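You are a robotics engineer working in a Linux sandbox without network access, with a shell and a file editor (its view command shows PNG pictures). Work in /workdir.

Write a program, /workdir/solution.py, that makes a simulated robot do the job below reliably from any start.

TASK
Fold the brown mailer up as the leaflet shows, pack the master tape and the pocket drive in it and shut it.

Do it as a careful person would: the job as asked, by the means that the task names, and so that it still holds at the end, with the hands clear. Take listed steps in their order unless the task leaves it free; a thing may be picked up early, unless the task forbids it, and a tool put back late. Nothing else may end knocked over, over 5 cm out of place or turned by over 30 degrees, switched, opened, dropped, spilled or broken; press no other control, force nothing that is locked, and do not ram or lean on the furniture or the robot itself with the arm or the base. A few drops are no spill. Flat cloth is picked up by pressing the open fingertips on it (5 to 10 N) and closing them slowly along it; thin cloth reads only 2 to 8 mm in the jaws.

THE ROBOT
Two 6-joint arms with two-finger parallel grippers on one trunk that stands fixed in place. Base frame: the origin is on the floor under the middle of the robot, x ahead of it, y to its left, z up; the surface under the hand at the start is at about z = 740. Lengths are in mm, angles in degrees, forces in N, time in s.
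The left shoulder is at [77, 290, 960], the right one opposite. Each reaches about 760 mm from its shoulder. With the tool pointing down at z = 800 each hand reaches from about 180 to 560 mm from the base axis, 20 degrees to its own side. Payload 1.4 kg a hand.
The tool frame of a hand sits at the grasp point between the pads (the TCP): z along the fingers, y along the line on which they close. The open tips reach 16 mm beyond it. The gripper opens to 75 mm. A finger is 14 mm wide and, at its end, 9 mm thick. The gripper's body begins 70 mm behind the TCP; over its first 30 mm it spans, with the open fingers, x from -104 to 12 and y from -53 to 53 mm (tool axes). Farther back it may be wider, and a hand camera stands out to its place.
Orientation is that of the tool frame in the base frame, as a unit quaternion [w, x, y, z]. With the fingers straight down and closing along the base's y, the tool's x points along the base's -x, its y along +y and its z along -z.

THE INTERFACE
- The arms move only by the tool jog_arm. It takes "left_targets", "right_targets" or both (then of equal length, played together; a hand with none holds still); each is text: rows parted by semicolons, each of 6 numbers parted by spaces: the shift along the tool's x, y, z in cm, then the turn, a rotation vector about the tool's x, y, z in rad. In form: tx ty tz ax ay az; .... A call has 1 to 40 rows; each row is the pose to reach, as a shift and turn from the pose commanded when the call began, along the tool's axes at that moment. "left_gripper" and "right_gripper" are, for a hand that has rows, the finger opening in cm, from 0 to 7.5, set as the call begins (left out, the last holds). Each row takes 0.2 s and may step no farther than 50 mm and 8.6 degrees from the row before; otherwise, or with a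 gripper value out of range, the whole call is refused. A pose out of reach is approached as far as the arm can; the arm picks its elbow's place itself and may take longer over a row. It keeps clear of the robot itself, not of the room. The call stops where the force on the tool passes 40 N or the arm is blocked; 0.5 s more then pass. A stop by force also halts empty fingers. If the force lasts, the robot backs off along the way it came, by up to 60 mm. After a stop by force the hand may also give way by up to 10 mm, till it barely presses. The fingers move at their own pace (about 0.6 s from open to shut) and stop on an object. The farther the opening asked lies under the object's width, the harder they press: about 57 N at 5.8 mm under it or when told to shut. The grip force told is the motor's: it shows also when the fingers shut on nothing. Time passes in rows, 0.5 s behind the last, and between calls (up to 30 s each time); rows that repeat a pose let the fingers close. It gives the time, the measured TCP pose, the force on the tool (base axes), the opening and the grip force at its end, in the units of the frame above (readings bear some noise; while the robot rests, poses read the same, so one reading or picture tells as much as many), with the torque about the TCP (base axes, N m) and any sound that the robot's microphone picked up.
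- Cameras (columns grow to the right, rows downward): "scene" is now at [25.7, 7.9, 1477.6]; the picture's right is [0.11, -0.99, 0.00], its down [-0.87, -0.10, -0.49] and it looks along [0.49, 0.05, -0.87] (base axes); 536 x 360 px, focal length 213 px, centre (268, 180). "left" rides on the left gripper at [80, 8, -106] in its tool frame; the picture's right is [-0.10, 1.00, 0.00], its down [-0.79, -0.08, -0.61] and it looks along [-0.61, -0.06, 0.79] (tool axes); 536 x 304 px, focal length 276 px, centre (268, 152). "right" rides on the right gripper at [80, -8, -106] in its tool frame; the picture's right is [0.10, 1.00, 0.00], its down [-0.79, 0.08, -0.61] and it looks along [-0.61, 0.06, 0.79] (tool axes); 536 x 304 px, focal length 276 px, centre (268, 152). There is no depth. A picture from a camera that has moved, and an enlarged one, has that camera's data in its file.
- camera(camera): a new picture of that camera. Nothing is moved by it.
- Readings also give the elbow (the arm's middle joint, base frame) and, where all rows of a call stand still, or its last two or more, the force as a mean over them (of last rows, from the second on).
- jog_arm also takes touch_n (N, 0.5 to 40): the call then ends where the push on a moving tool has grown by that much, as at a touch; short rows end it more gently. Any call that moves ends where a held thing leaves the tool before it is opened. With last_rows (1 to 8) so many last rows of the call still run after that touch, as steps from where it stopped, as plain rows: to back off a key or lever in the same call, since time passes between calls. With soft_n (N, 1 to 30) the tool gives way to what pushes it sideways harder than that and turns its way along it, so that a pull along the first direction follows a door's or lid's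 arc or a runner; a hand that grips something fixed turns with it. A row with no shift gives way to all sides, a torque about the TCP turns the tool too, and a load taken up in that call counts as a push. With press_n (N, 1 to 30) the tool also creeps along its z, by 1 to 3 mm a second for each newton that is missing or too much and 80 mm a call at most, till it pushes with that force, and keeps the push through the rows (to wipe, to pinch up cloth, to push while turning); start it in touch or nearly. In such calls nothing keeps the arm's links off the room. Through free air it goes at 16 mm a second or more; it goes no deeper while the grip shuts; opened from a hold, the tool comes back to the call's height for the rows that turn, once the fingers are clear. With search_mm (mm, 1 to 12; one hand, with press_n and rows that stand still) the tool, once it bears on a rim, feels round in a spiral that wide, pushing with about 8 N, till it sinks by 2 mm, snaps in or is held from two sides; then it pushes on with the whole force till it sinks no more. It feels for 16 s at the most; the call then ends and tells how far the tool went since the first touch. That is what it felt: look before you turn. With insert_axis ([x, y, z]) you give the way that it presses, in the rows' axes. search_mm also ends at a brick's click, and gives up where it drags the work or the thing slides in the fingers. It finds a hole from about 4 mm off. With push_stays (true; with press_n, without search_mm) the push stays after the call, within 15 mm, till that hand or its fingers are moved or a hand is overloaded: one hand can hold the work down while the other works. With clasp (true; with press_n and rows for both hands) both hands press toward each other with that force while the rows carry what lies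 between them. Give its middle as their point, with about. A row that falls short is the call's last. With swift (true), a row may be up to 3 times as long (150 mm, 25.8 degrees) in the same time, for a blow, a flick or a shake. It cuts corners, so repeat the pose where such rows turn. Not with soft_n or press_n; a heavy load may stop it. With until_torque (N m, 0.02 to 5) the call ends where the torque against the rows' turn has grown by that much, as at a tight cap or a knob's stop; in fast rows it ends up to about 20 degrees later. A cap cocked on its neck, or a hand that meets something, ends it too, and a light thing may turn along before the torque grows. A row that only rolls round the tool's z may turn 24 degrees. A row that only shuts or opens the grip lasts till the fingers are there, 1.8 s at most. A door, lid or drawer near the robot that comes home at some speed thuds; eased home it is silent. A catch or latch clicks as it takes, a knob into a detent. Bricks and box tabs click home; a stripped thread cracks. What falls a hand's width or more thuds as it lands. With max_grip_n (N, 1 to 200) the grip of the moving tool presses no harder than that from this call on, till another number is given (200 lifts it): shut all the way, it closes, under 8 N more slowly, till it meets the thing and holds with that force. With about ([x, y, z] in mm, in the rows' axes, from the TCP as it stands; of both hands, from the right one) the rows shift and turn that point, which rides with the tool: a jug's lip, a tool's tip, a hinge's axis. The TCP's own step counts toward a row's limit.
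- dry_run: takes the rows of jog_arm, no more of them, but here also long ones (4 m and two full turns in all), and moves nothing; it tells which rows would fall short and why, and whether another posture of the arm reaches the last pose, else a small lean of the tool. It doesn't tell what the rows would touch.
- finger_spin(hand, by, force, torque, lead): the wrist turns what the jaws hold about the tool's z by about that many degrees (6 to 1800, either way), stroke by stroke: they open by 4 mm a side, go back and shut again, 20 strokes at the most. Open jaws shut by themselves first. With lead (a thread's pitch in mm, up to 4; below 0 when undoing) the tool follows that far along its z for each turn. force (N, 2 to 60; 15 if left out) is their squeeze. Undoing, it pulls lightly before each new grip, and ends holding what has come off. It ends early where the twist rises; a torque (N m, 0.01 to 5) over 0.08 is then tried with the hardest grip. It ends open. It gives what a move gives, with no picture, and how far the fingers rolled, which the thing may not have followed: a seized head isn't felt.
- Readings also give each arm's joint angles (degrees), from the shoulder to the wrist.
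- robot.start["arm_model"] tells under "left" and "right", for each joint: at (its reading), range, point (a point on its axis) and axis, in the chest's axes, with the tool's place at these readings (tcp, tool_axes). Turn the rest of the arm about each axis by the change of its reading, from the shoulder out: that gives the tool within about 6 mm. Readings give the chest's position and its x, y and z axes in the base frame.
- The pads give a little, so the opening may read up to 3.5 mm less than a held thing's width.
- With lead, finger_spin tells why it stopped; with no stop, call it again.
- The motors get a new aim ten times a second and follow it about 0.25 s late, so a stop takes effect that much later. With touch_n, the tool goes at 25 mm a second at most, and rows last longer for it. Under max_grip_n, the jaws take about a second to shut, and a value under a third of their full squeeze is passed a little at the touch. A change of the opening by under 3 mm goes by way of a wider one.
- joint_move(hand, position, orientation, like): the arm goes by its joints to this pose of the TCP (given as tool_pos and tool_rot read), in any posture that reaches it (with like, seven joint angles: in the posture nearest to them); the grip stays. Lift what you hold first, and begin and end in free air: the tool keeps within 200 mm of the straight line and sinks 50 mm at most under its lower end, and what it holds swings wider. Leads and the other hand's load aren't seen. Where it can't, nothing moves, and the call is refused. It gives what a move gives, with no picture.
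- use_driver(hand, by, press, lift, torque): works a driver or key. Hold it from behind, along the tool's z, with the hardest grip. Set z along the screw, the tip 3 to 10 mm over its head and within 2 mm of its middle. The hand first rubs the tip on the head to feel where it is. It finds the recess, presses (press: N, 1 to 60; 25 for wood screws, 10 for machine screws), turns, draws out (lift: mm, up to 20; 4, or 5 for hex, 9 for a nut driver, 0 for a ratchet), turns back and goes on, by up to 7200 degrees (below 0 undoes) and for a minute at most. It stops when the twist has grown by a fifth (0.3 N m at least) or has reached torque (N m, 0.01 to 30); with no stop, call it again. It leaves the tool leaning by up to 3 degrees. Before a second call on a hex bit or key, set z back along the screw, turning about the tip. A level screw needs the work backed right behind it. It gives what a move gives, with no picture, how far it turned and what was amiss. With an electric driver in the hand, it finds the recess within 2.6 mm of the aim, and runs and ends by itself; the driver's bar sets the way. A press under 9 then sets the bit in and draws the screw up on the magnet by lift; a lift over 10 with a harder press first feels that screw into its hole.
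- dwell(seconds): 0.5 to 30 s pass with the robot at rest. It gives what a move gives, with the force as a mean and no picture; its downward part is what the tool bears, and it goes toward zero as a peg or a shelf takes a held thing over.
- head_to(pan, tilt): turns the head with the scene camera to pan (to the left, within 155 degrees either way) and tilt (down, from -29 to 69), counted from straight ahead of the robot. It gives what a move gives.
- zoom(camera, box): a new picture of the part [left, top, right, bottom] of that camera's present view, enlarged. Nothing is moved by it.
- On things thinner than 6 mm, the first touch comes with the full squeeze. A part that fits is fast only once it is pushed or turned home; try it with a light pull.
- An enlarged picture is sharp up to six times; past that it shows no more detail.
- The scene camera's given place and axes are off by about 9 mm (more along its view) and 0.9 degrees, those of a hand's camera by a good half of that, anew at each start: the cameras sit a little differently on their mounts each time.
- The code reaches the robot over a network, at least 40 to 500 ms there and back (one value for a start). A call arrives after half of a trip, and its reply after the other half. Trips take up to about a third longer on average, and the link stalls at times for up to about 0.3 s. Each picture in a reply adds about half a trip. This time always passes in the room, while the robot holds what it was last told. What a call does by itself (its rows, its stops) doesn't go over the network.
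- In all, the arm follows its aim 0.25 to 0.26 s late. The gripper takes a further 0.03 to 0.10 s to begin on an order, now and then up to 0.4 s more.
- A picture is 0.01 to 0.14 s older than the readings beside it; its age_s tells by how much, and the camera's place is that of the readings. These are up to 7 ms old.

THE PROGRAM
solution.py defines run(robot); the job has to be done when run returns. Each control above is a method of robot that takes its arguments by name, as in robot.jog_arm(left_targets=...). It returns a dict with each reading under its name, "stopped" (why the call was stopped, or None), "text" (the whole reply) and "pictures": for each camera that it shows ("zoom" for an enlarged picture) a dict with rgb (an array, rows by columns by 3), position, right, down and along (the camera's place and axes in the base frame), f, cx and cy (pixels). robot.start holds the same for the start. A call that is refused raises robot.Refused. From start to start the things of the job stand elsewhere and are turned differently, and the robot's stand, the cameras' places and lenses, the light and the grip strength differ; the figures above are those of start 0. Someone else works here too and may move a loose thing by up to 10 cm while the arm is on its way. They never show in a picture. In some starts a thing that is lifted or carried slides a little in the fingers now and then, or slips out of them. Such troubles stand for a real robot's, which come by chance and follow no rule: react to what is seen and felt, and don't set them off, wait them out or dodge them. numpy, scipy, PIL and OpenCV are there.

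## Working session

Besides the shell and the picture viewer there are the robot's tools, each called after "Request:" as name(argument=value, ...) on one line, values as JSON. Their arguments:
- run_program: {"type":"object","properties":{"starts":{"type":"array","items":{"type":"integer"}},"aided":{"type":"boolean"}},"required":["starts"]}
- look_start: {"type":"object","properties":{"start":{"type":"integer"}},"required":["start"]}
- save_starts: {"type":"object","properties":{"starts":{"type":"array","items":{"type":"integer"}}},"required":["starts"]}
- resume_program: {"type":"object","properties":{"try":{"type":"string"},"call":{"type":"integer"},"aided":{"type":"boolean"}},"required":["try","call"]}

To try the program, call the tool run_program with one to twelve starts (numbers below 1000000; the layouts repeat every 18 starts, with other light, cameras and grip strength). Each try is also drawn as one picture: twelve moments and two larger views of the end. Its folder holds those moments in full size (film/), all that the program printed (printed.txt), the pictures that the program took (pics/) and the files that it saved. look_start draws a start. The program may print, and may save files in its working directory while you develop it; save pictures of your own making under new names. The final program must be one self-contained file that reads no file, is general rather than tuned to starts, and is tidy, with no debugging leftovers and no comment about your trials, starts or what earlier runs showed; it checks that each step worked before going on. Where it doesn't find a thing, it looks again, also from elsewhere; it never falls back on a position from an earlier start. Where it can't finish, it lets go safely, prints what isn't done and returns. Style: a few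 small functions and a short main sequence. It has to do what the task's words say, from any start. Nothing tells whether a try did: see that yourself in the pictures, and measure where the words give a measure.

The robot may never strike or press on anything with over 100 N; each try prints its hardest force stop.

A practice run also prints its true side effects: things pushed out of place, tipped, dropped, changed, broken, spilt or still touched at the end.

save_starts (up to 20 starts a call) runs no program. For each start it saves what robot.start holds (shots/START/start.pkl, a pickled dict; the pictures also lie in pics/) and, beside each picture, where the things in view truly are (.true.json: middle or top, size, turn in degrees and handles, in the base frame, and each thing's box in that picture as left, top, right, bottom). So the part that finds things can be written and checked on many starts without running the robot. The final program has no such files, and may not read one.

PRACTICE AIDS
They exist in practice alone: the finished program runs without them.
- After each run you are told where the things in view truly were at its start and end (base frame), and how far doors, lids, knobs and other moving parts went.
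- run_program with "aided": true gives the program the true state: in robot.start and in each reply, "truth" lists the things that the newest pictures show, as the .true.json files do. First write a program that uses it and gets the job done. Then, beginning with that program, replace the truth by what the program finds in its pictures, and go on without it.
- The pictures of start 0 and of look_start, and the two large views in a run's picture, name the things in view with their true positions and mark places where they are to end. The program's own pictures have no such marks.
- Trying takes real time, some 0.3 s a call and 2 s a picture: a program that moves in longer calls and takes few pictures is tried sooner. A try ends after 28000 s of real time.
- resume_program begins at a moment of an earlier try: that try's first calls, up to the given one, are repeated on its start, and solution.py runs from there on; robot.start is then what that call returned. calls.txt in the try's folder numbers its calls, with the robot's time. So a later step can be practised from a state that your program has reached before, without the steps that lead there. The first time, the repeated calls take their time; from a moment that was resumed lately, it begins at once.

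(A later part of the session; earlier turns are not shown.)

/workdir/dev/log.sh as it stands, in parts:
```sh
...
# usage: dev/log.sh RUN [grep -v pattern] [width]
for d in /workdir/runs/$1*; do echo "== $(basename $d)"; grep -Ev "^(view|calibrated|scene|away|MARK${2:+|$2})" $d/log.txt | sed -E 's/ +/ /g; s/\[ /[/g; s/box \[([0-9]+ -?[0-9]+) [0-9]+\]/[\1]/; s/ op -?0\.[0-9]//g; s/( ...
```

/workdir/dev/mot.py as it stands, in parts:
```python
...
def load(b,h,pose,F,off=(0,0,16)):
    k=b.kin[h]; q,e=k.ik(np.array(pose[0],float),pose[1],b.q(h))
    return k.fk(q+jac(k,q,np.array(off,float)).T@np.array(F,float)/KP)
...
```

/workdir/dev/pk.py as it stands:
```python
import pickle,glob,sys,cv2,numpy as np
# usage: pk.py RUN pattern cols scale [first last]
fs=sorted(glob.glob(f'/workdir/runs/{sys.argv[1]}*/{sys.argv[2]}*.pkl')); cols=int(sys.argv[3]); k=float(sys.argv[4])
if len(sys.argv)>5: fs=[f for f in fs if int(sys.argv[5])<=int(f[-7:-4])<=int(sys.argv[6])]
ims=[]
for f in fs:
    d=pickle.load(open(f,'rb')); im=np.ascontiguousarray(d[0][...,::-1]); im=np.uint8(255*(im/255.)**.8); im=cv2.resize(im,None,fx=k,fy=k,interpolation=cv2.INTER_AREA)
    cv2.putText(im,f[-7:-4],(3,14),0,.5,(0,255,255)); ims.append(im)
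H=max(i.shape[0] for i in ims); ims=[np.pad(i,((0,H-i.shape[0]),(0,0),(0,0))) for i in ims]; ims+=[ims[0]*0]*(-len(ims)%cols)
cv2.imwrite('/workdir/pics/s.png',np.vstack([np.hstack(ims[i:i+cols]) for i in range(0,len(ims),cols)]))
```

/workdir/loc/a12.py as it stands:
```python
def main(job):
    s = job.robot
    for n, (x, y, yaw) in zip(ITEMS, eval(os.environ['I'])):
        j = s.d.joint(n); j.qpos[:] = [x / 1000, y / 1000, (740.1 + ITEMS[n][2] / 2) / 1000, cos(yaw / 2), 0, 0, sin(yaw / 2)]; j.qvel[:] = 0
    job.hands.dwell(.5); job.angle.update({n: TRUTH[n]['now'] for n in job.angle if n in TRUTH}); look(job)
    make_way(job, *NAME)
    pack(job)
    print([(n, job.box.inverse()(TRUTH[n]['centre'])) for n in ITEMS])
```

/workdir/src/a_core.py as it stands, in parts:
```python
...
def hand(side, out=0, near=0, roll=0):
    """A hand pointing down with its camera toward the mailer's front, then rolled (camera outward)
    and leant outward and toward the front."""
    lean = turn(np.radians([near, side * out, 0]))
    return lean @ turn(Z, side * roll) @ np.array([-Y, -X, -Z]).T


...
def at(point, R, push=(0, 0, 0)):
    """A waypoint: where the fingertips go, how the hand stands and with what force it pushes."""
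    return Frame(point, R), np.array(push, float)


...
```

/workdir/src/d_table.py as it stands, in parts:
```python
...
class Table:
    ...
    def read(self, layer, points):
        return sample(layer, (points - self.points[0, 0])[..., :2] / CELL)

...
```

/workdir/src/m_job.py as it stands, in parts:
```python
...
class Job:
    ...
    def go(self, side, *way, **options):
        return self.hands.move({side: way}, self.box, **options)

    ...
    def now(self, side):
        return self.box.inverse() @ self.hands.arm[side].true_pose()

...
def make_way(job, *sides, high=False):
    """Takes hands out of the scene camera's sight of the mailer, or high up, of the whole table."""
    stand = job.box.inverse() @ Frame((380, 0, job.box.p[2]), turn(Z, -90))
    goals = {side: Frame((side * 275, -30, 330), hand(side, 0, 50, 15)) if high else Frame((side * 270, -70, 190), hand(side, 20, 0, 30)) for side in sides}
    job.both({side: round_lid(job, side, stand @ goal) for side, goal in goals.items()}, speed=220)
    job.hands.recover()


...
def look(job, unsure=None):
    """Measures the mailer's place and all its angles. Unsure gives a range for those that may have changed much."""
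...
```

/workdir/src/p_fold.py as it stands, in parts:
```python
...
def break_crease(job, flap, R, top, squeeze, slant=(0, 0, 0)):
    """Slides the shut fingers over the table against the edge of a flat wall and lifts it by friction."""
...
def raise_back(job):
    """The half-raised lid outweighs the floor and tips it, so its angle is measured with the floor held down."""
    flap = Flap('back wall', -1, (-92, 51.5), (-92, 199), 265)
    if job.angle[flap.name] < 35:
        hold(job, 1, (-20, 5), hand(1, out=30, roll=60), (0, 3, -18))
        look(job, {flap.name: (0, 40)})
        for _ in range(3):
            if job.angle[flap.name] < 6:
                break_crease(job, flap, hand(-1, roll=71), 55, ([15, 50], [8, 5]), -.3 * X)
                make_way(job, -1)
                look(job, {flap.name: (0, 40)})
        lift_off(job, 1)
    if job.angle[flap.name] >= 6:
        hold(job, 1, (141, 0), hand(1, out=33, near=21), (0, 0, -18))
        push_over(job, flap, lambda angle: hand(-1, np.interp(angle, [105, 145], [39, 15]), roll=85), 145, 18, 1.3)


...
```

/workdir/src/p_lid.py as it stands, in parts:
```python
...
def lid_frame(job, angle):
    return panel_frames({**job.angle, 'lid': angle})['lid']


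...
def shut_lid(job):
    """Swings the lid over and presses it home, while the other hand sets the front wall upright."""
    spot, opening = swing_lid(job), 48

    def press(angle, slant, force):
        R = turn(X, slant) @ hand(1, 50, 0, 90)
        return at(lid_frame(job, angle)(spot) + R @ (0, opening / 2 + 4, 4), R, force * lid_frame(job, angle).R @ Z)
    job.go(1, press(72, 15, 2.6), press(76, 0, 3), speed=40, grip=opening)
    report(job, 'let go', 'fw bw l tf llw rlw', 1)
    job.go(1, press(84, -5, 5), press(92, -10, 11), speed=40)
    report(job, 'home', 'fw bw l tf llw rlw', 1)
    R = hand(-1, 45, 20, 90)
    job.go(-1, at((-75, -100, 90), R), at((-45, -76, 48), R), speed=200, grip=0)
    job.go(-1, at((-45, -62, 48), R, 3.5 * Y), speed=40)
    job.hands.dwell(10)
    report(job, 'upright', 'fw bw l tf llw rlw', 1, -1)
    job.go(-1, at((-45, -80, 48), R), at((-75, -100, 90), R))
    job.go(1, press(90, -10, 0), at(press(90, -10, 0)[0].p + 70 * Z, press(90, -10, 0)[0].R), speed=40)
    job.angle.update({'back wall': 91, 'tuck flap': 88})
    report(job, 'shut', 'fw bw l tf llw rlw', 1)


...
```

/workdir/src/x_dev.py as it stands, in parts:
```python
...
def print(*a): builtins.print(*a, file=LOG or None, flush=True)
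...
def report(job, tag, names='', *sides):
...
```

```bash
cd /workdir && cat src/b_model.py | head -100; ls runs/050_start4/film; python3 - <<'E'
import cv2,numpy as np
ims=[cv2.imread(f'/workdir/runs/050_start4/look{n}.png') for n in (385,404,421,440)]
cv2.imwrite('/workdir/pics/s.png',np.vstack([np.hstack(ims[:2]),np.hstack(ims[2:])]))
E
```

```text
def flip(points, sx=1, sy=1):
    return [(x * sx, y * sy) for x, y in points]


def whole(half):
    return half + flip(half, -1)[::-1]


def blank():
    """Each panel of the mailer: its parent, a point of its crease, the crease's axis and its flat outline."""
    ear = [(80, 55), (123, 55), (127, 59), (127, 94), (102, 109), (80, 110.4)]
    wing = [(72, 115), (79, 116), (90, 120.5), (99, 126.5), (107, 134), (116, 145), (124, 157), (124, 187.5), (72, 205.5)]
    notch = [(11 * cos(a), 11 * sin(a) - 112.3) for a in (0, 30, 60, 90)]
    panels = {'floor': (None, (0, 0), X, whole([(80, -51.5), (83.3, -51.5), (83.3, 51.5), (80, 51.5)])),
              'front wall': ('floor', (0, -51.5), -X, whole([(80, -51.5), (80, -112.3)] + notch)),
              'back wall': ('floor', (0, 51.5), X, whole([(80, 51.5), (80, 112.3)])),
              'lid': ('back wall', (0, 112.3), X, whole([(72, 112.3), (72, 212.3)])),
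              'tuck flap': ('lid', (0, 212.3), X, whole([(67.5, 212.3), (67.5, 251), (65.5, 259), (60, 265), (52, 267)]))}
    for side, name in NAME.items():
        for part, parent, outline in (
                ('front ear', 'front wall', flip(ear, 1, -1)), ('back ear', 'back wall', ear), ('lid wing', 'lid', wing),
                ('outer wall', 'floor', [(83.3, -51.5), (89, -53), (144.3, -53), (144.3, 53), (89, 53), (83.3, 51.5)]),
                ('wall top', name + ' outer wall', [(144.3, -49), (151.1, -49), (151.1, 49), (144.3, 49)]),
                ('inner wall', name + ' wall top', [(151.1, -49), (209.5, -45.5), (209.5, 45.5), (151.1, 49)])):
            panels[name + ' ' + part] = (parent, (side * outline[0][0], 0), -side * Y, flip(outline, side))
    return panels


PANELS = blank()
SLOTS = [flip([(74, -11), (78.5, -11), (78.5, 11), (74, 11)], side) for side in NAME]
GRID = vec(220, 120)  # the flat blank is drawn in half millimetres from this far left and in front of the origin


def draw_blank():
    labels = np.full((800, 880), -1, np.int16)
    for label, outline in [*enumerate(p[3] for p in PANELS.values()), *((-1, slot) for slot in SLOTS)]:
        cv2.fillPoly(labels, [np.int32((outline + GRID) * 32)], label, shift=4)
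    return labels


LABELS = draw_blank()


def panel_at(flat):
    """The number of the panel at each point of the flat blank, or -1."""
    u, v = np.clip(np.nan_to_num((flat[..., :2] + GRID) * 2 + .5), 0, (879, 799)).astype(int).T
    return LABELS[v, u].T


def along_outline(outline, step):
    """Points along an outline, with their outward normals."""
    outline = np.array(outline, float)
    outline = outline if cv2.contourArea(np.float32(outline), True) > 0 else outline[::-1]
    for a, b in zip(outline, np.roll(outline, -1, axis=0)):
        length = np.linalg.norm(b - a)
        count = round(length / step)
        for i in range(count):
            yield vec(*(a + (b - a) * (i + .5) / count), 0), vec(b[1] - a[1], a[0] - b[0], 0) / length


def panel_edges():
    """Points round the panels: their panels, places, outward normals and the panels beyond them (-1 at a cut edge)."""
    edges = [(i, p, n, panel_at(p + 1.2 * n)) for i, panel in enumerate(PANELS.values()) for p, n in along_outline(panel[3], 4)]
    edges += [(0, p, -n, -1) for slot in SLOTS for p, n in along_outline(slot, 2.2)]
    return [np.array(column) for column in zip(*edges)]


EDGE_PANEL, EDGE_POINT, EDGE_NORMAL, EDGE_BEYOND = panel_edges()
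CUT = EDGE_BEYOND < 0


def panel_frames(angle):
    """For each panel, the frame that takes its flat middle plane to its place in the folded mailer."""
    frames = {None: Frame(1.5 * Z)}
    for name, (parent, point, axis, _) in PANELS.items():
        R, point = turn(axis, angle.get(name, 0)), vec(*point, 0)
        frames[name] = frames[parent] @ Frame(point - R @ point, R)
    return {name: frames[name] for name in PANELS}


def corners(angle):
    return np.concatenate([frame(np.insert(PANELS[name][3], 2, 0, axis=1)) for name, frame in panel_frames(angle).items()])


def hidden(points, eye, frames):
    """Which of the points a panel hides from the eye."""
    behind = np.zeros(len(points), bool)
    for label, frame in enumerate(frames):
        start, end = frame.inverse()(eye), frame.inverse()(points)
        for height in (-1.2, 1.2):
            share = (start[2] - height) / (start[2] - end[:, 2] + 1e-9)
            behind |= (share > 0) & (share < 1) & (panel_at(start + share[:, None] * (end - start)) == label) \
                & ((1 - share) * np.linalg.norm(end - start, axis=1) > 1.5)
    return behind
00_0s.png
01_38s.png
02_74s.png
03_114s.png
04_180s.png
05_265s.png
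06_333s.png
07_468s.png
08_641s.png
09_794s.png
10_931s.png
11_1071s.png
```

View /workdir/pics/s.png

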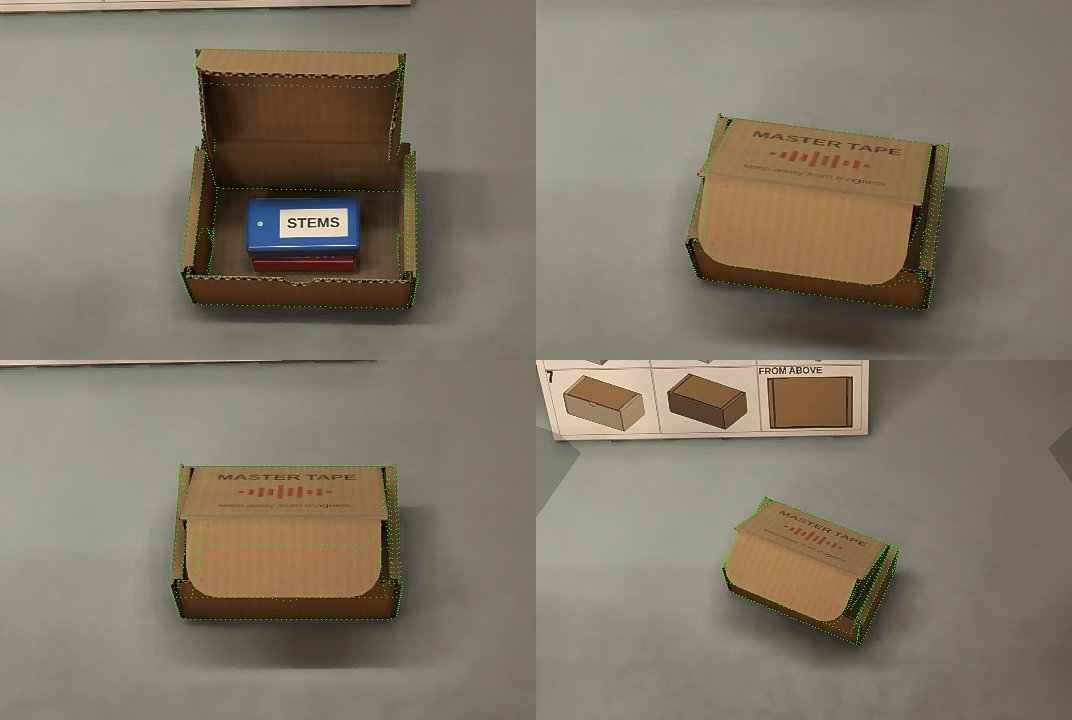

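```bash
cd /workdir && cat loc/a5.py; cat loc/t2.py; cat /tmp/f.sh /tmp/g.sh; time M=wings B="(386,25,-90)" python3 loc/t2.py loc/a5.py 2>&1 | sed -E 's/ +/ /g; s/\[ /[/g' | cut -c1-200
```

```text
def main(job):
    job.angle.update({n: TRUTH[n]['now'] for n in job.angle if n in TRUTH})
    look(job)
    attempt(job, 'shut the lid', shut_lid, lambda: job.angle['lid'] > 84, {'lid': (0, 96)}, 1)
exec(open('/workdir/loc/h.py').read())
import os
s=Sim(box=eval(os.environ.get("B","(365,12,-48)")),items=((430,-350,0),(540,-350,0)),mu_t=.42); s.auto=1; s.views=eval(os.environ.get("V","[(70,25,(0,30,80),520)]"))
exec(open(sys.argv[1]).read())
try: run(s)
finally: s.sheet()
f() { echo "== $1"; FRONT=120 B="$1" python3 loc/t2.py ${2:-loc/a9.py} 2>&1 | grep -v '^look' | sed -E 's/ +/ /g; s/ (R|L) \[[^]]*\] F \[[^]]*\] op -?[0-9.]+//g; s/ [LR]\.f\|[a-z]+//g; s/ NEAR$//' | cut -c1-260; }
g() { echo "== $1"; I="$1" M=tray python3 loc/t2.py loc/a12.py 2>&1 | grep -v '^look\|^saw' | sed -E 's/ +/ /g; s/ (R|L) \[[^]]*\] F \[[^]]*\] op -?[0-9.]+//g; s/ [LR]\.f\|[a-z]+//g; s/ NEAR$//' | cut -c1-240; }
look #140 fit 1.00 box [382.1 22.8 740. ] -88.0 err [0. 0.] 0.0 tilt 0 fw=86(86) bw=85(85) tf=67(67) rfe=90(90) rbe=90(90) rlw=91(91) row=90(90) rwt=90(90.0) riw=90(90) lfe=90(90) lbe=90(90) llw=96(96
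push 83 #142 t=228 box [382 23 742] -88/0 bw=84 l=2 tf=95 R [18.3 64.8 159.9] F [-0.1 0.2 -4.5] op 54.1 NEAR R.f|tf
push 108 #143 t=229 box [382 23 742] -88/0 bw=85 l=5 tf=110 R [18.2 58.1 146.9] F [-1.1 0.7 -5.5] op 54.1 NEAR R.f|tf
straddle #144 t=231 box [382 23 742] -88/0 bw=84 l=4 tf=116 R [17.8 55.2 148.6] F [-1.2 1.3 -6. ] op 36.2 NEAR R.f|tf
free #145 t=232 box [382 23 742] -88/0 bw=84 l=4 tf=116 llw=95 rlw=91 R [17.8 55. 148.5] F [-0. 0. -7.] op 36.2 NEAR R.f|tf
lid 24 #146 t=233 box [382 21 742] -88/0 fw=86 bw=91 l=29 tf=113 llw=95 rlw=91 R [19.5 1.5 130. ] F [0.8 1.9 -5.1] op 36.3 NEAR R.f|l R.f|tf
lid 48 #147 t=235 box [383 21 742] -88/0 fw=86 bw=91 l=51 tf=109 llw=95 rlw=91 R [20.5 -21.9 107.5] F [0.1 1.7 -2.7] op 36.3 NEAR R.f|l R.f|tf
lid 58 #148 t=237 box [385 21 742] -87/0 fw=86 bw=91 l=60 tf=104 llw=95 rlw=91 R [20.9 -28.4 96.5] F [-1.2 2.2 -3.3] op 36.2 NEAR R.f|l R.f|tf
lid 70 #149 t=238 box [388 22 742] -87/0 fw=84 bw=91 l=70 tf=100 llw=95 rlw=91 R [20.8 -32.9 82.1] F [-1.8 2.6 -3.3] op 36.0 NEAR R.f|fw R.f|l R.f|tf
let go #150 t=241 box [387 22 742] -87/0 fw=84 bw=89 l=65 tf=98 llw=95 rlw=91 R [19.5 -32.7 100.7] F [-1.1 -2.5 -3.3] op 48.1 NEAR R.f|fw R.f|l R.f|tf
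home #151 t=242 box [382 16 742] -87/0 fw=84 bw=91 l=92 tf=88 llw=95 rlw=91 R [26.6 -47.8 70.3] F [0. -1.9 -7.5] op 48.0 NEAR R.f|l
upright #154 t=248 box [384 15 742] -89/0 fw=90 bw=90 l=93 tf=87 llw=95 rlw=91 R [26.9 -45.3 70.2] F [-0.1 -2.1 -7.5] op 48.0 L [-44.1 -58.4 52.8] F [2.9 4.7 -4.1] op -0.0 NEAR L.f|fw L.f|tf R.f|l
shut #156 t=252 box [384 15 742] -89/0 fw=89 bw=90 l=92 tf=88 llw=95 rlw=91 R [19.2 -48.8 148.7] F [1.3 -0.3 2. ] op 48.0 NEAR L.f|fw L.f|tf R.f|l
look #161 fit 1.00 box [384.2 15.3 740. ] -88.7 err [0. 0.] 0.0 tilt 0 fw=89(89) bw=90(90) l=92(92) tf=88(88) rfe=90(90) rbe=90(90) rlw=91(91) row=90(90) rwt=90(89.9) riw=90(90) lfe=90(90) lbe=90(90) 
DONE
real	0m15.941s
user	0m15.866s
sys	0m0.185s
```

```bash
cd /workdir && grep -n "def \|mj_step" loc/sim.py | head -60; cat loc/h.py | head -60
```

```text
6:def S(v,k=1e-3): return ' '.join('%.6g'%(x*k) for x in np.ravel(v))
7:def mir(P,sx=1,sy=1): return [(x*sx,y*sy) for x,y in P]
8:def rect(x0,x1,y0,y1): return [(x0,y0),(x1,y0),(x1,y1),(x0,y1)]
25:def boxv(x0,x1,y0,y1,z0,z1): return np.array([(x,y,z) for x in(x0,x1) for y in(y0,y1) for z in(z0,z1)],float)
26:def cylv(a,b,r,n=10):
29:def finger(s,tt=8.):
32:def handv(side):
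38:    def __init__(s,box=(340,0,-90),seed=0,err=0.,mu_t=.5,mu_c=.4,mu_f=1.,items=((330,-300,0),(440,-300,0)),tt=8.,tab=1.5,kscale=1.):
40:        def G(name,V,cls,rgb,extra=''):
42:        def panel(n):
80:    def creases(s):
87:    def tabs(s):
95:    def wait(s,t):
101:            s.creases(); s.tabs(); mujoco.mj_step(m,d,4)
104:    def contacts(s,minF=.15,skip=True):
112:    def note_hits(s):
115:    def watch(s):
131:    def opening(s,h): return float(s.d.joint(h+' f1').qpos[0]+s.d.joint(h+' f-1').qpos[0])*1000
132:    def true_tool(s,h): return s.kin[h].fk(s.d.qpos[s.aq[h]])
133:    def box(s): b=s.d.body('floor'); return b.xpos*1000,b.xmat.reshape(3,3).copy()
134:    def angles(s): return dict(zip(s.H,np.degrees(s.d.qpos[s.hq])))
135:    def truth(s):
140:    def F(s,h):
143:    def read(s,stopped=None):
149:    def jog_arm(s,**a):
174:    def dwell(s,seconds):
178:    def joint_move(s,hand,position,orientation,like=None):
183:    def camera(s,camera): r=s.read(); r['pictures'][camera]=None; return r
184:    def zoom(s,camera,box): r=s.read(); r['pictures']['zoom']=None; return r
185:    def save(s):
188:    def restore(s,st):
191:    def preset(s,**mx):
198:    def render(s,az,el,at=(0,0,50),span=380,W=400,Hh=300):
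222:    def snap(s,tag=''):
224:    def sheet(s,cols=4,path=None):
import sys,time,glob,pickle,os; sys.path.insert(0,'/workdir/loc')
import sim as SM
from sim import Sim
def _rd(s,stopped=None,_o=Sim.read):
    r=_o(s,stopped); r['chest position']=[0,0,960]; r['chest axes']=[[1,0,0],[0,1,0],[0,0,1]]; return r
Sim.read=_rd
MODEL=SM.MODEL; STATE=None
for f in ['a_core','b_model','c_see','d_table','m_job','x_dev','n_step']+[p[13:-3] for p in sorted(glob.glob('/workdir/src/[op]_*.py'))]: exec(compile(open(f'/workdir/src/{f}.py').read(),f,'exec'))
FLEX=0.
def look(job,unsure=None):
    job.hands.note(job.robot.dwell(.3)); m=TRUTH['brown mailer']; job.box=Frame([*m['centre'][:2],740],turn(Z,m['yaw'])); job.angle={n:TRUTH[n]['now'] for n in job.angle}; job.fit=1; looked(job)
Job.hand_picture=lambda job,side: None
def resume(s,name):
    st,A=pickle.load(open(f'/workdir/loc/{name}.pkl','rb')); s.restore(st); return resumed(s,A)
def fresh(s):
    job=Job(s); look(job); return job
class FakeTable(Table):
    def __init__(self, front=float(os.environ.get('FRONT', 200))):
        self.points = vec(450, 0, 740) + np.insert(np.mgrid[-700:701:CELL, -700:701:CELL], 2, 0, axis=0).T
        x, y = self.points[..., 0], self.points[..., 1]
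        self.edge = np.float32(np.minimum(x - front, np.minimum(y + 470, 450 - y))); self.taken = (x > front + 450) & (np.abs(y) < 130) | (y < -515)
_jinit = Job.__init__
def _j(self, robot):
    _jinit(self, robot); self.table = FakeTable()
    if 'T' in os.environ: vars(self.table).update(pickle.load(open('/workdir/runs/048_start%s/table.pkl' % os.environ['T'], 'rb')))
Job.__init__ = _j
def _true_item(job, name):
    job.hands.note(job.robot.dwell(.1)); t = TRUTH[name]; return Frame(vec(*t['centre']) - ITEMS[name] * Z / 2, turn(Z, t['yaw']))
def see_items(job, names):
    make_way(job, 1, high=True); make_way(job, 1)
    for name in names: job.items[name] = _true_item(job, name)
def find_item(picture, name, near, reach, labelled=True):
    item = _true_item(JOB[0], name); return (.8 if np.linalg.norm((item.p - near)[:2]) < reach * 1.2 else .2), item
JOB = [None]
def _j2(self, robot): _j(self, robot); JOB[0] = self
Job.__init__ = _j2
Job.close_up = lambda job, *a: None
```

```bash
cd /workdir && python3 - <<'E'
s=open('src/p_lid.py').read()
s=s.replace("""    job.go(1, press(72, 15, 2.6), press(76, 0, 3), speed=40, grip=opening)
    report(job, 'let go', 'fw bw l tf llw rlw', 1)
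    job.go(1, press(84, -5, 5), press(92, -10, 11), speed=40)""","""    job.go(1, at(job.now(1).p, job.now(1).R, press(76, 0, 4.5)[1]))
    report(job, 'firm', 'fw bw l tf llw rlw', 1)
    job.go(1, press(76, 25, 4.5), speed=40, grip=opening)
    report(job, 'open', 'fw bw l tf llw rlw', 1)
    job.go(1, press(80, 10, 4.5), speed=40)
    report(job, 'let go', 'fw bw l tf llw rlw', 1)
    job.go(1, press(86, -3, 6), press(92, -10, 11), speed=40)""")
open('src/p_lid.py','w').write(s)
s=open('src/p_fold.py').read()
s=s.replace("""        for _ in range(3):
            if job.angle[flap.name] < 6:
                break_crease(job, flap, hand(-1, roll=71), 55, ([15, 50], [8, 5]), -.3 * X)
                make_way(job, -1)
                look(job, {flap.name: (0, 40)})
""","""        for enough in 12, 12, 7, 6:
            if job.angle[flap.name] >= enough:
                break
            break_crease(job, flap, hand(-1, roll=71), 55, ([15, 50], [8, 5]), -.3 * X)
            make_way(job, -1)
            look(job, {flap.name: (0, 40)})
""")
open('src/p_fold.py','w').write(s)
E
M=wings B="(386,25,-90)" python3 loc/t2.py loc/a5.py 2>&1 | sed -E 's/ +/ /g; s/\[ /[/g' | cut -c1-200 | tail -11
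for s in 2 3 4 5 6 7 9 10 11 13 14 17; do echo "== $s: $(grep -E '^(lift .* bw=|look .* bw=)' runs/050_start$s/log.txt | sed -E 's/.*(bw=[-0-9]+(\([-0-9?]+\))?).*/\1/' | head -9 | tr '\n' ' ')"; done
```

```text
lid 48 #147 t=235 box [383 21 742] -88/0 fw=86 bw=91 l=51 tf=109 llw=95 rlw=91 R [20.5 -21.9 107.5] F [0.1 1.7 -2.7] op 36.3 NEAR R.f|l R.f|tf
lid 58 #148 t=237 box [385 21 742] -87/0 fw=86 bw=91 l=60 tf=104 llw=95 rlw=91 R [20.9 -28.4 96.5] F [-1.2 2.2 -3.3] op 36.2 NEAR R.f|l R.f|tf
lid 70 #149 t=238 box [388 22 742] -87/0 fw=84 bw=91 l=70 tf=100 llw=95 rlw=91 R [20.8 -32.9 82.1] F [-1.8 2.6 -3.3] op 36.0 NEAR R.f|fw R.f|l R.f|tf
firm #150 t=239 box [388 22 742] -87/0 fw=84 bw=91 l=70 tf=100 llw=95 rlw=91 R [20.7 -32.9 82.1] F [0. -1.5 -4.3] op 35.9 NEAR R.f|fw R.f|l R.f|tf
open #151 t=240 box [381 20 742] -88/0 fw=84 bw=91 l=67 tf=100 llw=95 rlw=91 R [21.2 -35.1 82.8] F [1.8 -3.6 -2. ] op 48.2 NEAR R.f|fw R.f|l R.f|tf
let go #152 t=241 box [377 20 741] -89/0 fw=84 bw=91 l=71 tf=99 llw=95 rlw=91 R [20.9 -42.3 85.1] F [0. -2.3 -3.2] op 48.1 NEAR R.f|fw R.f|l
home #153 t=243 box [373 17 742] -89/0 fw=84 bw=91 l=92 tf=88 llw=95 rlw=91 R [24.4 -49.7 70.7] F [0.7 -1.8 -7. ] op 48.0 NEAR R.f|l
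upright #156 t=249 box [378 15 742] -92/0 fw=91 bw=89 l=94 tf=86 llw=95 rlw=91 R [25.9 -45.2 70.5] F [0.2 -2.1 -7.3] op 48.0 L [-46.3 -61.1 49.7] F [2.9 4.8 -3.7] op -0.0 NEAR L.f|fw L.f|tf R.f|l
shut #158 t=253 box [377 15 742] -92/0 fw=89 bw=90 l=92 tf=88 llw=95 rlw=91 R [18.9 -49.1 148.7] F [1.4 -0.3 2.1] op 48.0 NEAR L.f|fw L.f|tf R.f|l
look #163 fit 1.00 box [377.2 14.8 740. ] -92.4 err [0. 0.] 0.0 tilt 0 fw=88(88) bw=90(90) l=92(92) tf=88(88) rfe=90(90) rbe=90(90) rlw=91(91) row=90(90) rwt=90(90.0) riw=90(90) lfe=90(90) lbe=90(90) 
DONE
== 2: bw=3 bw=5(3) bw=42 bw=13(10) bw=79(77) bw=74(74?) bw=67(68?) bw=77(77?) bw=86(86) 
== 3: bw=3 bw=42 bw=9(11) bw=77(77) bw=76(75?) bw=74(74?) bw=67(67?) bw=65(65?) bw=89(90) 
== 4: bw=2 bw=7 bw=10(10) bw=69(69) bw=67(68?) bw=73(74?) bw=61(62?) bw=75(75?) bw=85(84) 
== 5: bw=2 bw=9 bw=11(9) bw=72(71) bw=68(68?) bw=66(66?) bw=77(77?) bw=87(87) bw=87(86) 
== 6: bw=4 bw=6(4) bw=43(42) bw=94(65) bw=86(62?) bw=80(56?) bw=79(56?) bw=102(56) bw=99(56) 
== 7: bw=4 bw=42 bw=10(11) bw=78(77?) bw=74(74?) bw=65(66?) bw=76(76?) bw=87(87) bw=87(86) 
== 9: bw=2 bw=9 bw=9(9) bw=79(77) bw=73(74?) bw=67(68?) bw=68(68?) bw=88(89) bw=88(88) 
== 10: bw=3 bw=42 bw=11(11) bw=79(77) bw=74(73?) bw=65(65?) bw=77(77?) bw=87(87) bw=87(86) 
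== 11: bw=2 bw=8 bw=5(8) bw=42 bw=8(11) bw=76(73) bw=72(69?) bw=65(62?) bw=66(65?) 
== 13: bw=2 bw=9 bw=7(9) bw=80(78?) bw=75(74?) bw=68(66?) bw=69(68?) bw=88(87) bw=88(85) 
== 14: bw=2 bw=41 bw=8(10) bw=67(66) bw=66(64?) bw=67(66?) bw=65(64?) bw=90(90) bw=90(88) 
== 17: bw=4(-0) bw=4(0) bw=4 bw=7(4) bw=44(43) bw=65(66) bw=89(63?) bw=76(51?) bw=79(54?) 
```

```bash
cd /workdir && python3 - <<'E'
s=open('src/p_lid.py').read()
s=s.replace("""at(job.now(1).p, job.now(1).R, press(76, 0, 4.5)[1]))""","""at(job.now(1).p, job.now(1).R, (0, 1, -4.5)))""")
s=s.replace("""R, force * lid_frame(job, angle).R @ Z)
    job.go(1, at(job""","""R, (0, 1, -force))
    job.go(1, at(job""")
open('src/p_lid.py','w').write(s)
E
M=wings B="(386,25,-90)" python3 loc/t2.py loc/a5.py 2>&1 | sed -E 's/ +/ /g; s/\[ /[/g' | cut -c1-200 | tail -10; grep -h -E '^(upright|shut .*tf|end)' runs/050_start{2,5,7,9,10,11,13}/log.txt | sed -E 's/ +/ /g; s/\[ /[/g' | cut -c1-190
```

```text
lid 58 #148 t=237 box [385 21 742] -87/0 fw=86 bw=91 l=60 tf=104 llw=95 rlw=91 R [20.9 -28.4 96.5] F [-1.2 2.2 -3.3] op 36.2 NEAR R.f|l R.f|tf
lid 70 #149 t=238 box [388 22 742] -87/0 fw=84 bw=91 l=70 tf=100 llw=95 rlw=91 R [20.8 -32.9 82.1] F [-1.8 2.6 -3.3] op 36.0 NEAR R.f|fw R.f|l R.f|tf
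firm #150 t=239 box [388 22 742] -87/0 fw=84 bw=91 l=70 tf=100 llw=95 rlw=91 R [20.8 -32.9 82.1] F [0. 1. -4.5] op 36.0 NEAR R.f|fw R.f|l R.f|tf
open #151 t=240 box [388 22 742] -87/0 fw=84 bw=88 l=67 tf=97 llw=95 rlw=91 R [20.7 -29.2 87.4] F [1.5 -1.8 -2.7] op 48.1 NEAR R.f|fw R.f|l R.f|tf
let go #152 t=241 box [388 22 742] -87/0 fw=84 bw=87 l=69 tf=95 llw=95 rlw=91 R [20.3 -28.6 92.2] F [-0.5 -1.6 -4. ] op 48.1 NEAR R.f|l
home #153 t=243 box [386 17 742] -86/0 fw=84 bw=91 l=92 tf=88 llw=95 rlw=91 R [25.6 -41.1 69.4] F [0.9 -1.4 -6. ] op 48.0 NEAR R.f|l
upright #156 t=249 box [388 16 742] -88/0 fw=90 bw=90 l=93 tf=87 llw=95 rlw=91 R [26.3 -39. 69.4] F [0.7 -1.4 -6.2] op 48.0 L [-43.7 -55.8 54.2] F [2.6 4.2 -3.7] op -0.0 NEAR L.f|fw R.f|l
shut #158 t=253 box [388 16 742] -88/0 fw=89 bw=91 l=92 tf=88 llw=95 rlw=91 R [19.3 -48.7 148.6] F [1.3 -0.4 2. ] op 48.0 NEAR L.f|fw L.f|tf R.f|l
look #163 fit 1.00 box [387.5 16.1 740. ] -88.1 err [0. 0.] 0.0 tilt 0 fw=89(89) bw=90(90) l=92(92) tf=88(88) rfe=90(90) rbe=90(90) rlw=91(91) row=90(90) rwt=90(90.0) riw=90(90) lfe=90(90) lbe=90(90) 
DONE
upright #373 t=811 box [389 7 741] -93/0 fw=89 bw=91? l=92 tf=88 llw=101 rlw=98 R [38. -53.8 66.7] F [-1.8 -1.5 -8.2] op 48.1 L [-45.3 -54.5 54.1] F [3.1 4.2 -3.4] op 0.1
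shut #375 t=816 box [389 8 741] -93/0 fw=89 bw=91? l=92 tf=88 llw=101 rlw=98 R [25.3 -43. 146. ] F [0.7 -0. 2.9] op 48.4
end #382 t=834 box [389 8 741] -93/0 fw=89? bw=91? l=92? tf=88? llw=101 rlw=98
upright #392 t=1017 box [387 21 741] -96/0 fw=89 bw=91? l=92 tf=88 llw=100 rlw=98 R [36.4 -55.2 68.3] F [-1.1 -1.5 -7.2] op 48.3 L [-47.1 -53.3 52.7] F [2.4 3.4 -2.3] op 0.0
shut #394 t=1023 box [387 22 741] -96/0 fw=89 bw=91? l=92 tf=88 llw=100 rlw=98 R [21.8 -45.5 156.4] F [0.8 -0.2 0.9] op 48.6
end #399 t=1041 box [387 22 741] -96/0 fw=89? bw=91? l=92? tf=88? llw=100 rlw=98
upright #396 t=883 box [388 10 741] -99/0 fw=89 bw=91? l=92 tf=88 llw=99 rlw=100 R [33.6 -49.1 66.6] F [-0.7 -1.4 -7.1] op 47.8 L [-46.9 -52.2 52.3] F [0.7 2.3 -0.4] op 0.0
shut #398 t=888 box [388 11 741] -99/0 fw=89 bw=91? l=92 tf=88 llw=99 rlw=100 R [20.1 -40.3 152.5] F [1.2 -0.2 1.5] op 47.7
end #403 t=905 box [388 11 741] -99/0 fw=89? bw=91? l=92? tf=88? llw=99 rlw=100
upright #354 t=815 box [403 8 741] -98/0 fw=89 bw=91? l=92 tf=88 llw=100 rlw=98 R [33.4 -54.4 66.6] F [-1.3 -1. -8.2] op 47.7 L [-47. -52.7 51.8] F [0.6 1.8 0.3] op 0.0
shut #356 t=820 box [403 8 741] -98/0 fw=89 bw=91? l=92 tf=88 llw=100 rlw=98 R [20.7 -45.1 151.7] F [-0.1 0. 0.5] op 47.8
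end #361 t=837 box [403 8 741] -98/0 fw=89? bw=91? l=92? tf=88? llw=100 rlw=98
upright #352 t=843 box [387 17 741] -93/0 fw=89 bw=91? l=92 tf=88 llw=99 rlw=98 R [34.1 -50.4 67.9] F [-0.8 -1.3 -7.8] op 47.7 L [-46.9 -52.3 53.6] F [2.8 3.8 -3. ] op 0.0
shut #354 t=849 box [387 17 741] -93/0 fw=89 bw=91? l=92 tf=88 llw=99 rlw=98 R [22.4 -41.7 151.9] F [0.6 -0. 1.1] op 47.5
end #359 t=866 box [387 17 741] -93/0 fw=89? bw=91? l=92? tf=88? llw=99 rlw=98
upright #369 t=818 box [390 14 741] -95/0 fw=89 bw=91? l=92 tf=88 llw=99 rlw=98 R [35.1 -53.3 68.4] F [-2.1 -0.8 -9.8] op 48.1 L [-46. -52.1 51.8] F [-0.6 1.2 1.3] op 0.0
shut #371 t=823 box [391 14 741] -95/0 fw=89 bw=91? l=92 tf=88 llw=99 rlw=98 R [24.8 -46.1 144.1] F [0.4 0.4 2.4] op 48.6
end #378 t=841 box [391 14 741] -95/0 fw=89? bw=91? l=92? tf=88? llw=99 rlw=98
upright #350 t=785 box [383 17 741] -93/0 fw=89 bw=91? l=92 tf=88 llw=100 rlw=99 R [33.7 -50.2 68.7] F [-1.9 -1.1 -8.9] op 47.6 L [-45.7 -52. 53.4] F [0.9 2.4 -0.8] op 0.1
shut #352 t=790 box [383 18 741] -93/0 fw=89 bw=91? l=92 tf=88 llw=100 rlw=99 R [21.3 -42.2 152.1] F [0.4 -0. 0.7] op 47.9
end #357 t=807 box [383 18 741] -93/0 fw=89? bw=91? l=92? tf=88? llw=100 rlw=99?
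```

```bash
cd /workdir && sed -i 's/job.now(1).R, (0, 1, -4.5)))/job.now(1).R, (0, -.4, -4.5)))/; s/R, (0, 1, -force))/R, (0, -.4, -force))/' src/p_lid.py; cat runs/050_start4/printed.txt | cut -c1-400 | head -30; sed -n 272,282p runs/050_start4/calls.txt | cut -c1-300; grep -n 'TEXT#27[5-9]' runs/050_start4/log.txt; python3 dev/pk.py 050_start4 item 3 0.7 272 300
```

```text
272 658.8 s zoom
273 663.4 s jog_arm
274 666.4 s jog_arm
275 666.7 s camera
276 669.2 s jog_arm
277 670.6 s jog_arm
278 673.2 s jog_arm
279 674.8 s jog_arm
280 676.5 s jog_arm
281 680.7 s jog_arm
282 681.0 s zoom
```

View /workdir/pics/s.png

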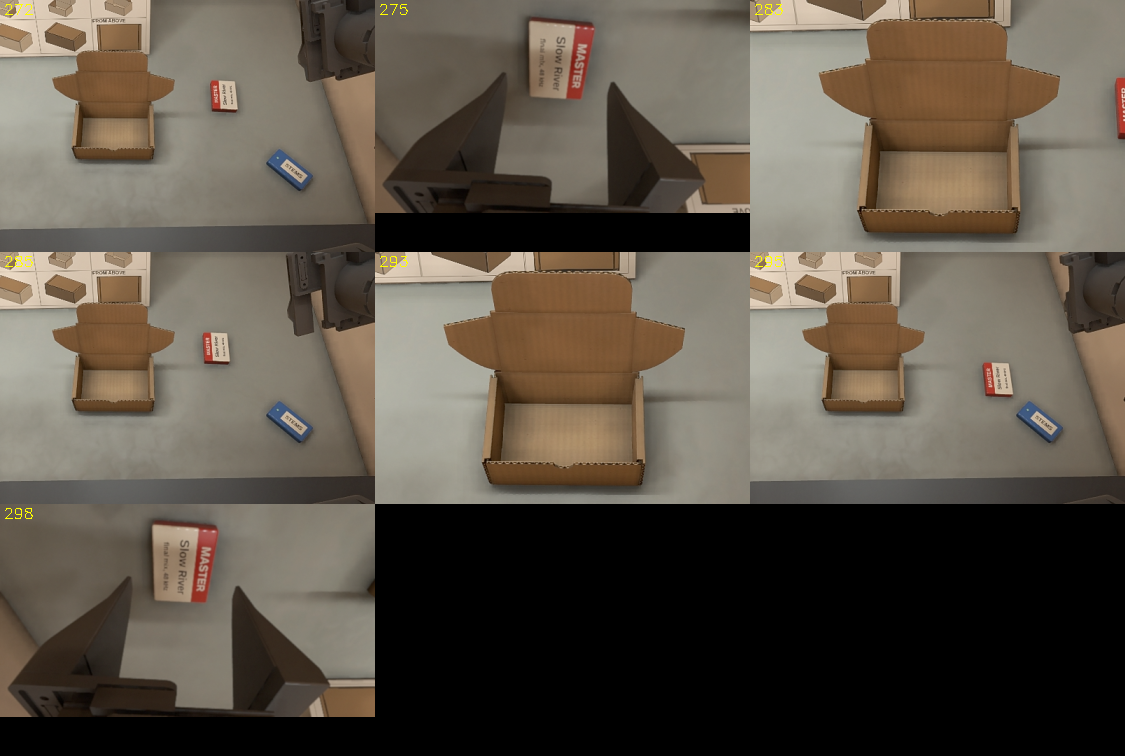

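```bash
cd /workdir && sed -n '/MARK tray/,$p' runs/050_start14/log.txt | grep -v '^look' | sed -E 's/ +/ /g; s/\[ /[/g; s/box \[([0-9]+ -?[0-9]+) [0-9]+\]/[\1]/; s/([0-9])\.[0-9]?([] ])/\1\2/g' | cut -c1-230 | head -34; ls runs/050_start14/film; python3 - <<'E'
import cv2,numpy as np,glob
fs=sorted(glob.glob('/workdir/runs/050_start14/film/*'))
ims=[cv2.imread(f) for f in fs[-4:]]
print(ims[0].shape)
ims=[cv2.resize(i,None,fx=560/i.shape[1],fy=560/i.shape[1]) for i in ims]
cv2.imwrite('/workdir/pics/s.png',np.vstack([np.hstack(ims[:2]),np.hstack(ims[2:])]))
E
```

```text
MARK tray 251
carried #257 t=578 [396 23] -90/2 L [-28 -50 40] F [-0 -0 0] op 2.2
saw #264 master tape 0.06 [365 7 743] 94 err [58 363] -32 tilt 0
saw #266 master tape 0.79 [301 -350 740] 127 err [-5 5] 1 tilt 0
saw #269 master tape 0.74 [297 -357 740] 127 err [-10 -1] 1 tilt 0
gripped #271 t=602 [395 23] -90/0 R [373 -100 13] F [0 1 -7] op 0.0
FAILED the master tape is not in the fingers #273 t=606 [395 23] -90/0 R [359 -73 17] F [3 -1 -5] op 74 L [-246 -77 189 ] F [0 0 0] op 45.1
saw #277 master tape 0.06 [366 3 743] 93 err [46 360] -32 tilt 0
saw #279 master tape 0.80 [313 -351 740] 126 err [-6 5] 0 tilt 0
saw #282 master tape 0.75 [310 -359 740] 126 err [-10 -2] 0 tilt 0
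STOPPED stopped in row 1 (right hand): the force on the tool passed its limit at 40 N (the readings are from after the stop); the commanded pose is now the measured one
 TEXT#284 the right forearm leant on something, up to 6 N
FAILED a move was stopped #284 t=628 [395 23] -90/0 R [371 -89 14] F [0 -0 0] op 0 L [-246 -77 189] F [0 -0 0] op 45.1
STOPPED stopped in row 4 (right hand): the arm was blocked; the commanded pose is now the measured one
 TEXT#285 the right forearm leant on something, up to 11 N
saw #291 master tape 0.06 [366 2 743] 93 err [28 358] -30 tilt 0
saw #293 master tape 0.81 [331 -350 740] 124 err [-6 5] 1 tilt 0
saw #296 master tape 0.76 [328 -357 740] 123 err [-10 -1] 0 tilt 0
gripped #298 t=652 [395 23] -90/0 R [372 -68 12] F [0 1 -5] op 0.0
FAILED the master tape is not in the fingers #300 t=656 [395 23] -90/0 R [359 -43 17] F [3 -1 -3] op 74 L [-246 -77 189] F [0 0 0] op 45.1
saw #304 master tape 0.06 [366 2 743] 93 err [17 359] -28 tilt 0
saw #306 master tape 0.82 [343 -351 740] 122 err [-5 5] 0 tilt 0
saw #309 master tape 0.76 [340 -357 740] 122 err [-9 0] 0 tilt 0
 TEXT#311 the right forearm leant on something, up to 6 N
gripped #311 t=678 [395 23] -90/0 R [372 -55 13] F [0 1 -5] op 0.0
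 TEXT#312 the right forearm leant on something, up to 9 N
FAILED the master tape is not in the fingers #313 t=682 [395 23] -90/0 R [359 -32 17] F [3 -1 -3] op 74 L [-246 -77 189] F [0 0 0] op 45.1
saw #317 master tape 0.06 [366 2 743] 93 err [2 362] -27 tilt 0
saw #319 master tape 0.83 [357 -353 740] 120 err [-6 6] -0 tilt 0
saw #322 master tape 0.76 [354 -361 740] 119 err [-10 -1] -1 tilt 0
 TEXT#324 the right forearm leant on something, up to 6 N
gripped #324 t=705 [395 23] -90/0 R [371 -43 12] F [1 1 -4] op 0.0
 TEXT#325 the right forearm leant on something, up to 13 N
FAILED the master tape is not in the fingers #326 t=708 [395 23] -90/0 R [359 -14 17] F [3 -1 -2] op 73 L [-245 -78 189] F [0 0 0] op 45.1
00_0s.png
01_19s.png
02_67s.png
03_87s.png
04_139s.png
05_178s.png
06_254s.png
07_322s.png
08_449s.png
09_556s.png
10_729s.png
11_795s.png
(400, 640, 3)
```

View /workdir/pics/s.png

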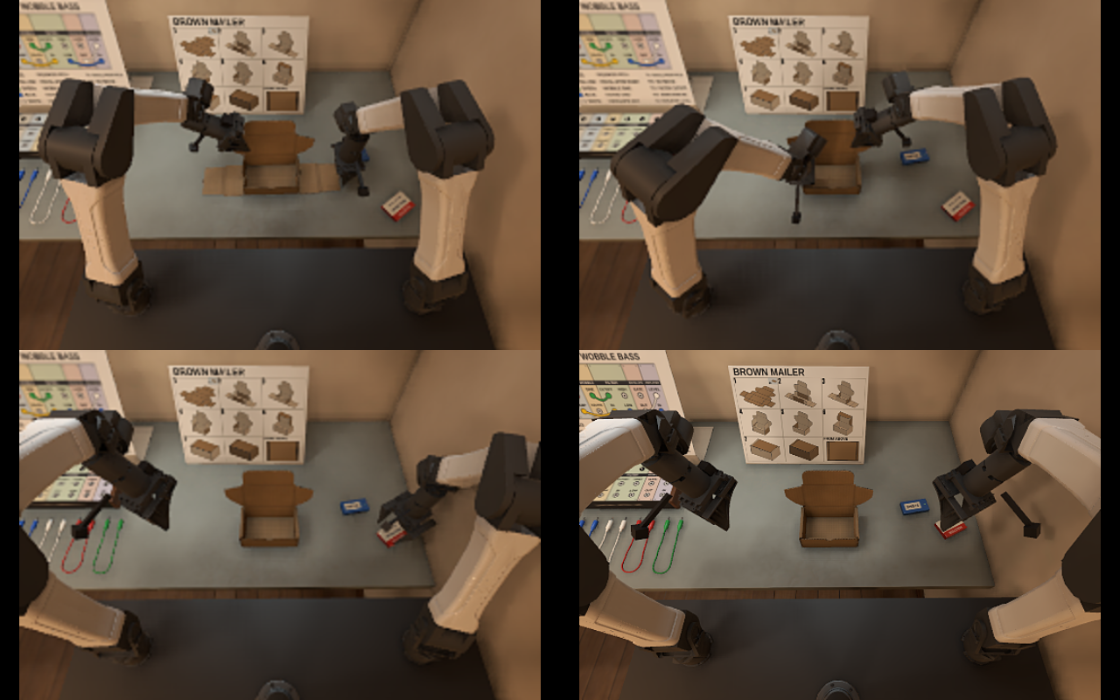

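```bash
cd /workdir && grep -v '^look' runs/050_start3/log.txt | sed -E 's/ +/ /g; s/\[ /[/g; s/box \[([0-9]+ -?[0-9]+) [0-9]+\]/[\1]/; s/([0-9])\.[0-9]?([] ])/\1\2/g' | grep -E '^(saw|slid|dragged|STOPPED|FAILED| TEXT|MARK|GAVE)' | cut -c1-170 | grep -v ' 0\.[01][0-9] ' | head -48; python3 - <<'E'
import cv2,numpy as np,glob,pickle
fs=sorted(glob.glob('/workdir/runs/050_start3/film/*'))
ims=[cv2.imread(fs[i]) for i in (0,2,-1)]
ims=[cv2.resize(i,(560,350)) for i in ims]
t=pickle.load(open('/workdir/runs/050_start3/table.pkl','rb'))
im=np.dstack([(t['edge']>0)*120,t['taken']*200,(t['edge']>0)*120]).astype(np.uint8)
im=im.transpose(1,0,2)[::-1,::-1]
ims.append(np.pad(cv2.resize(im,(350,350)),((0,0),(0,210),(0,0))))
cv2.imwrite('/workdir/pics/s.png',np.vstack([np.hstack(ims[:2]),np.hstack(ims[2:])]))
E
```

```text
saw #36 master tape 0.81 [419 -135 740] -98 err [-3 1] 1 tilt 0
saw #36 pocket drive 0.78 [596 65 740] -10 err [-10 3] 2 tilt 0
slid pocket drive #40 t=113 [311 96] 54/0 R [-154 -348 15] F [-2 -0 -6] op 0.0
saw #45 master tape 0.80 [419 -135 740] -98 err [-3 1] 1 tilt 0
saw #45 pocket drive 0.79 [509 -232 740] -17 err [-2 2] -0 tilt 0
slid master tape #49 t=139 [311 96] 54/0 R [-13 -400 18] F [0 -2 -6] op 0.0
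saw #54 master tape 0.78 [622 -149 740] -98 err [-4 4] 1 tilt 0
saw #54 pocket drive 0.79 [509 -232 740] -17 err [-2 2] -0 tilt 0
dragged #58 t=165 [389 16] 26/0 R [-36 -88 0] F [-0 -3 -3] op 0 L [140 58 20 ] F [0 -3 -9] op 0.0
STOPPED stopped in row 12 (left hand): the force on the tool passed its limit at 40 N (the readings are from after the stop); the commanded pose is now the measured one
FAILED a move was stopped #62 t=177 [392 13] 26/0 R [-12 -81 57] F [-0 -0 0] op 0 L [57 118 7] F [-0 0 0] op 0.0
dragged #70 t=195 [390 5] -3/0 R [-15 -80 1] F [-2 -0 -4] op 0 L [20 173 3] F [2 -0 -5] op 0.0
dragged #77 t=223 [382 8] -32/0 R [26 -80 2] F [-2 -1 -5] op 0 L [-59 160 3] F [2 0 -5] op 0.0
dragged #84 t=256 [377 11] -46/0 R [58 -74 1] F [-1 -1 -4] op 0 L [-74 146 4] F [2 0 -5] op 0.0
MARK placed 87
MARK back 137
STOPPED stopped in row 12 (right hand): the arm was blocked; the commanded pose is now the measured one
 TEXT#155 the right forearm leant on something, up to 11 N
FAILED a move was stopped #155 t=429 [393 20] -93/1 R [169 68 80] F [0 -0 0] op 0 L [-43 -52 37] F [-0 -0 0] op 2.0
 TEXT#159 the right forearm leant on something, up to 6 N
 TEXT#160 the right forearm leant on something, up to 7 N
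 TEXT#188 the left forearm leant on something, up to 13 N
MARK ears 201
 TEXT#227 heard: click
 TEXT#267 heard: click
MARK tray 277
saw #292 master tape 0.77 [622 -149 740] -98 err [-4 4] 1 tilt 0
slid master tape #296 t=715 [396 20] -92/0 R [193 -2 14] F [0 -2 -7] op 0.0
saw #302 master tape 0.78 [391 -172 740] -83 err [-3 0] 1 tilt 0
slid master tape #306 t=738 [396 20] -92/0 R [216 1 13] F [1 -0 -5] op 0.0
saw #312 master tape 0.76 [391 -190 740] -83 err [-2 0] 1 tilt 0
slid master tape #316 t=761 [396 20] -92/0 R [214 -1 14] F [-0 -2 -6 ] op 0.0
saw #322 master tape 0.75 [390 -190 740] -83 err [-2 0] 1 tilt 0
slid master tape #326 t=784 [396 20] -92/0 R [214 -2 14] F [-1 -1 -6 ] op 0.0
saw #332 master tape 0.75 [390 -190 740] -83 err [-2 0] 1 tilt 0
slid master tape #336 t=806 [396 20] -92/0 R [215 -2 14] F [-1 -1 -6] op 0.0
saw #342 master tape 0.76 [390 -190 740] -83 err [-2 -0] 1 tilt 0
slid master tape #346 t=829 [396 20] -92/0 R [214 -3 13] F [-1 -1 -5] op 0.0
saw #352 master tape 0.76 [390 -190 740] -83 err [-2 -0] 1 tilt 0
slid master tape #356 t=852 [396 20] -92/0 R [214 -2 14 ] F [-1 -1 -6 ] op 0.0
saw #362 master tape 0.76 [390 -189 740] -83 err [-2 0] 1 tilt 0
slid master tape #366 t=874 [396 20] -92/0 R [215 -1 13] F [0 -1 -6] op 0.0
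GAVE UP Failed could not pack the master tape
```

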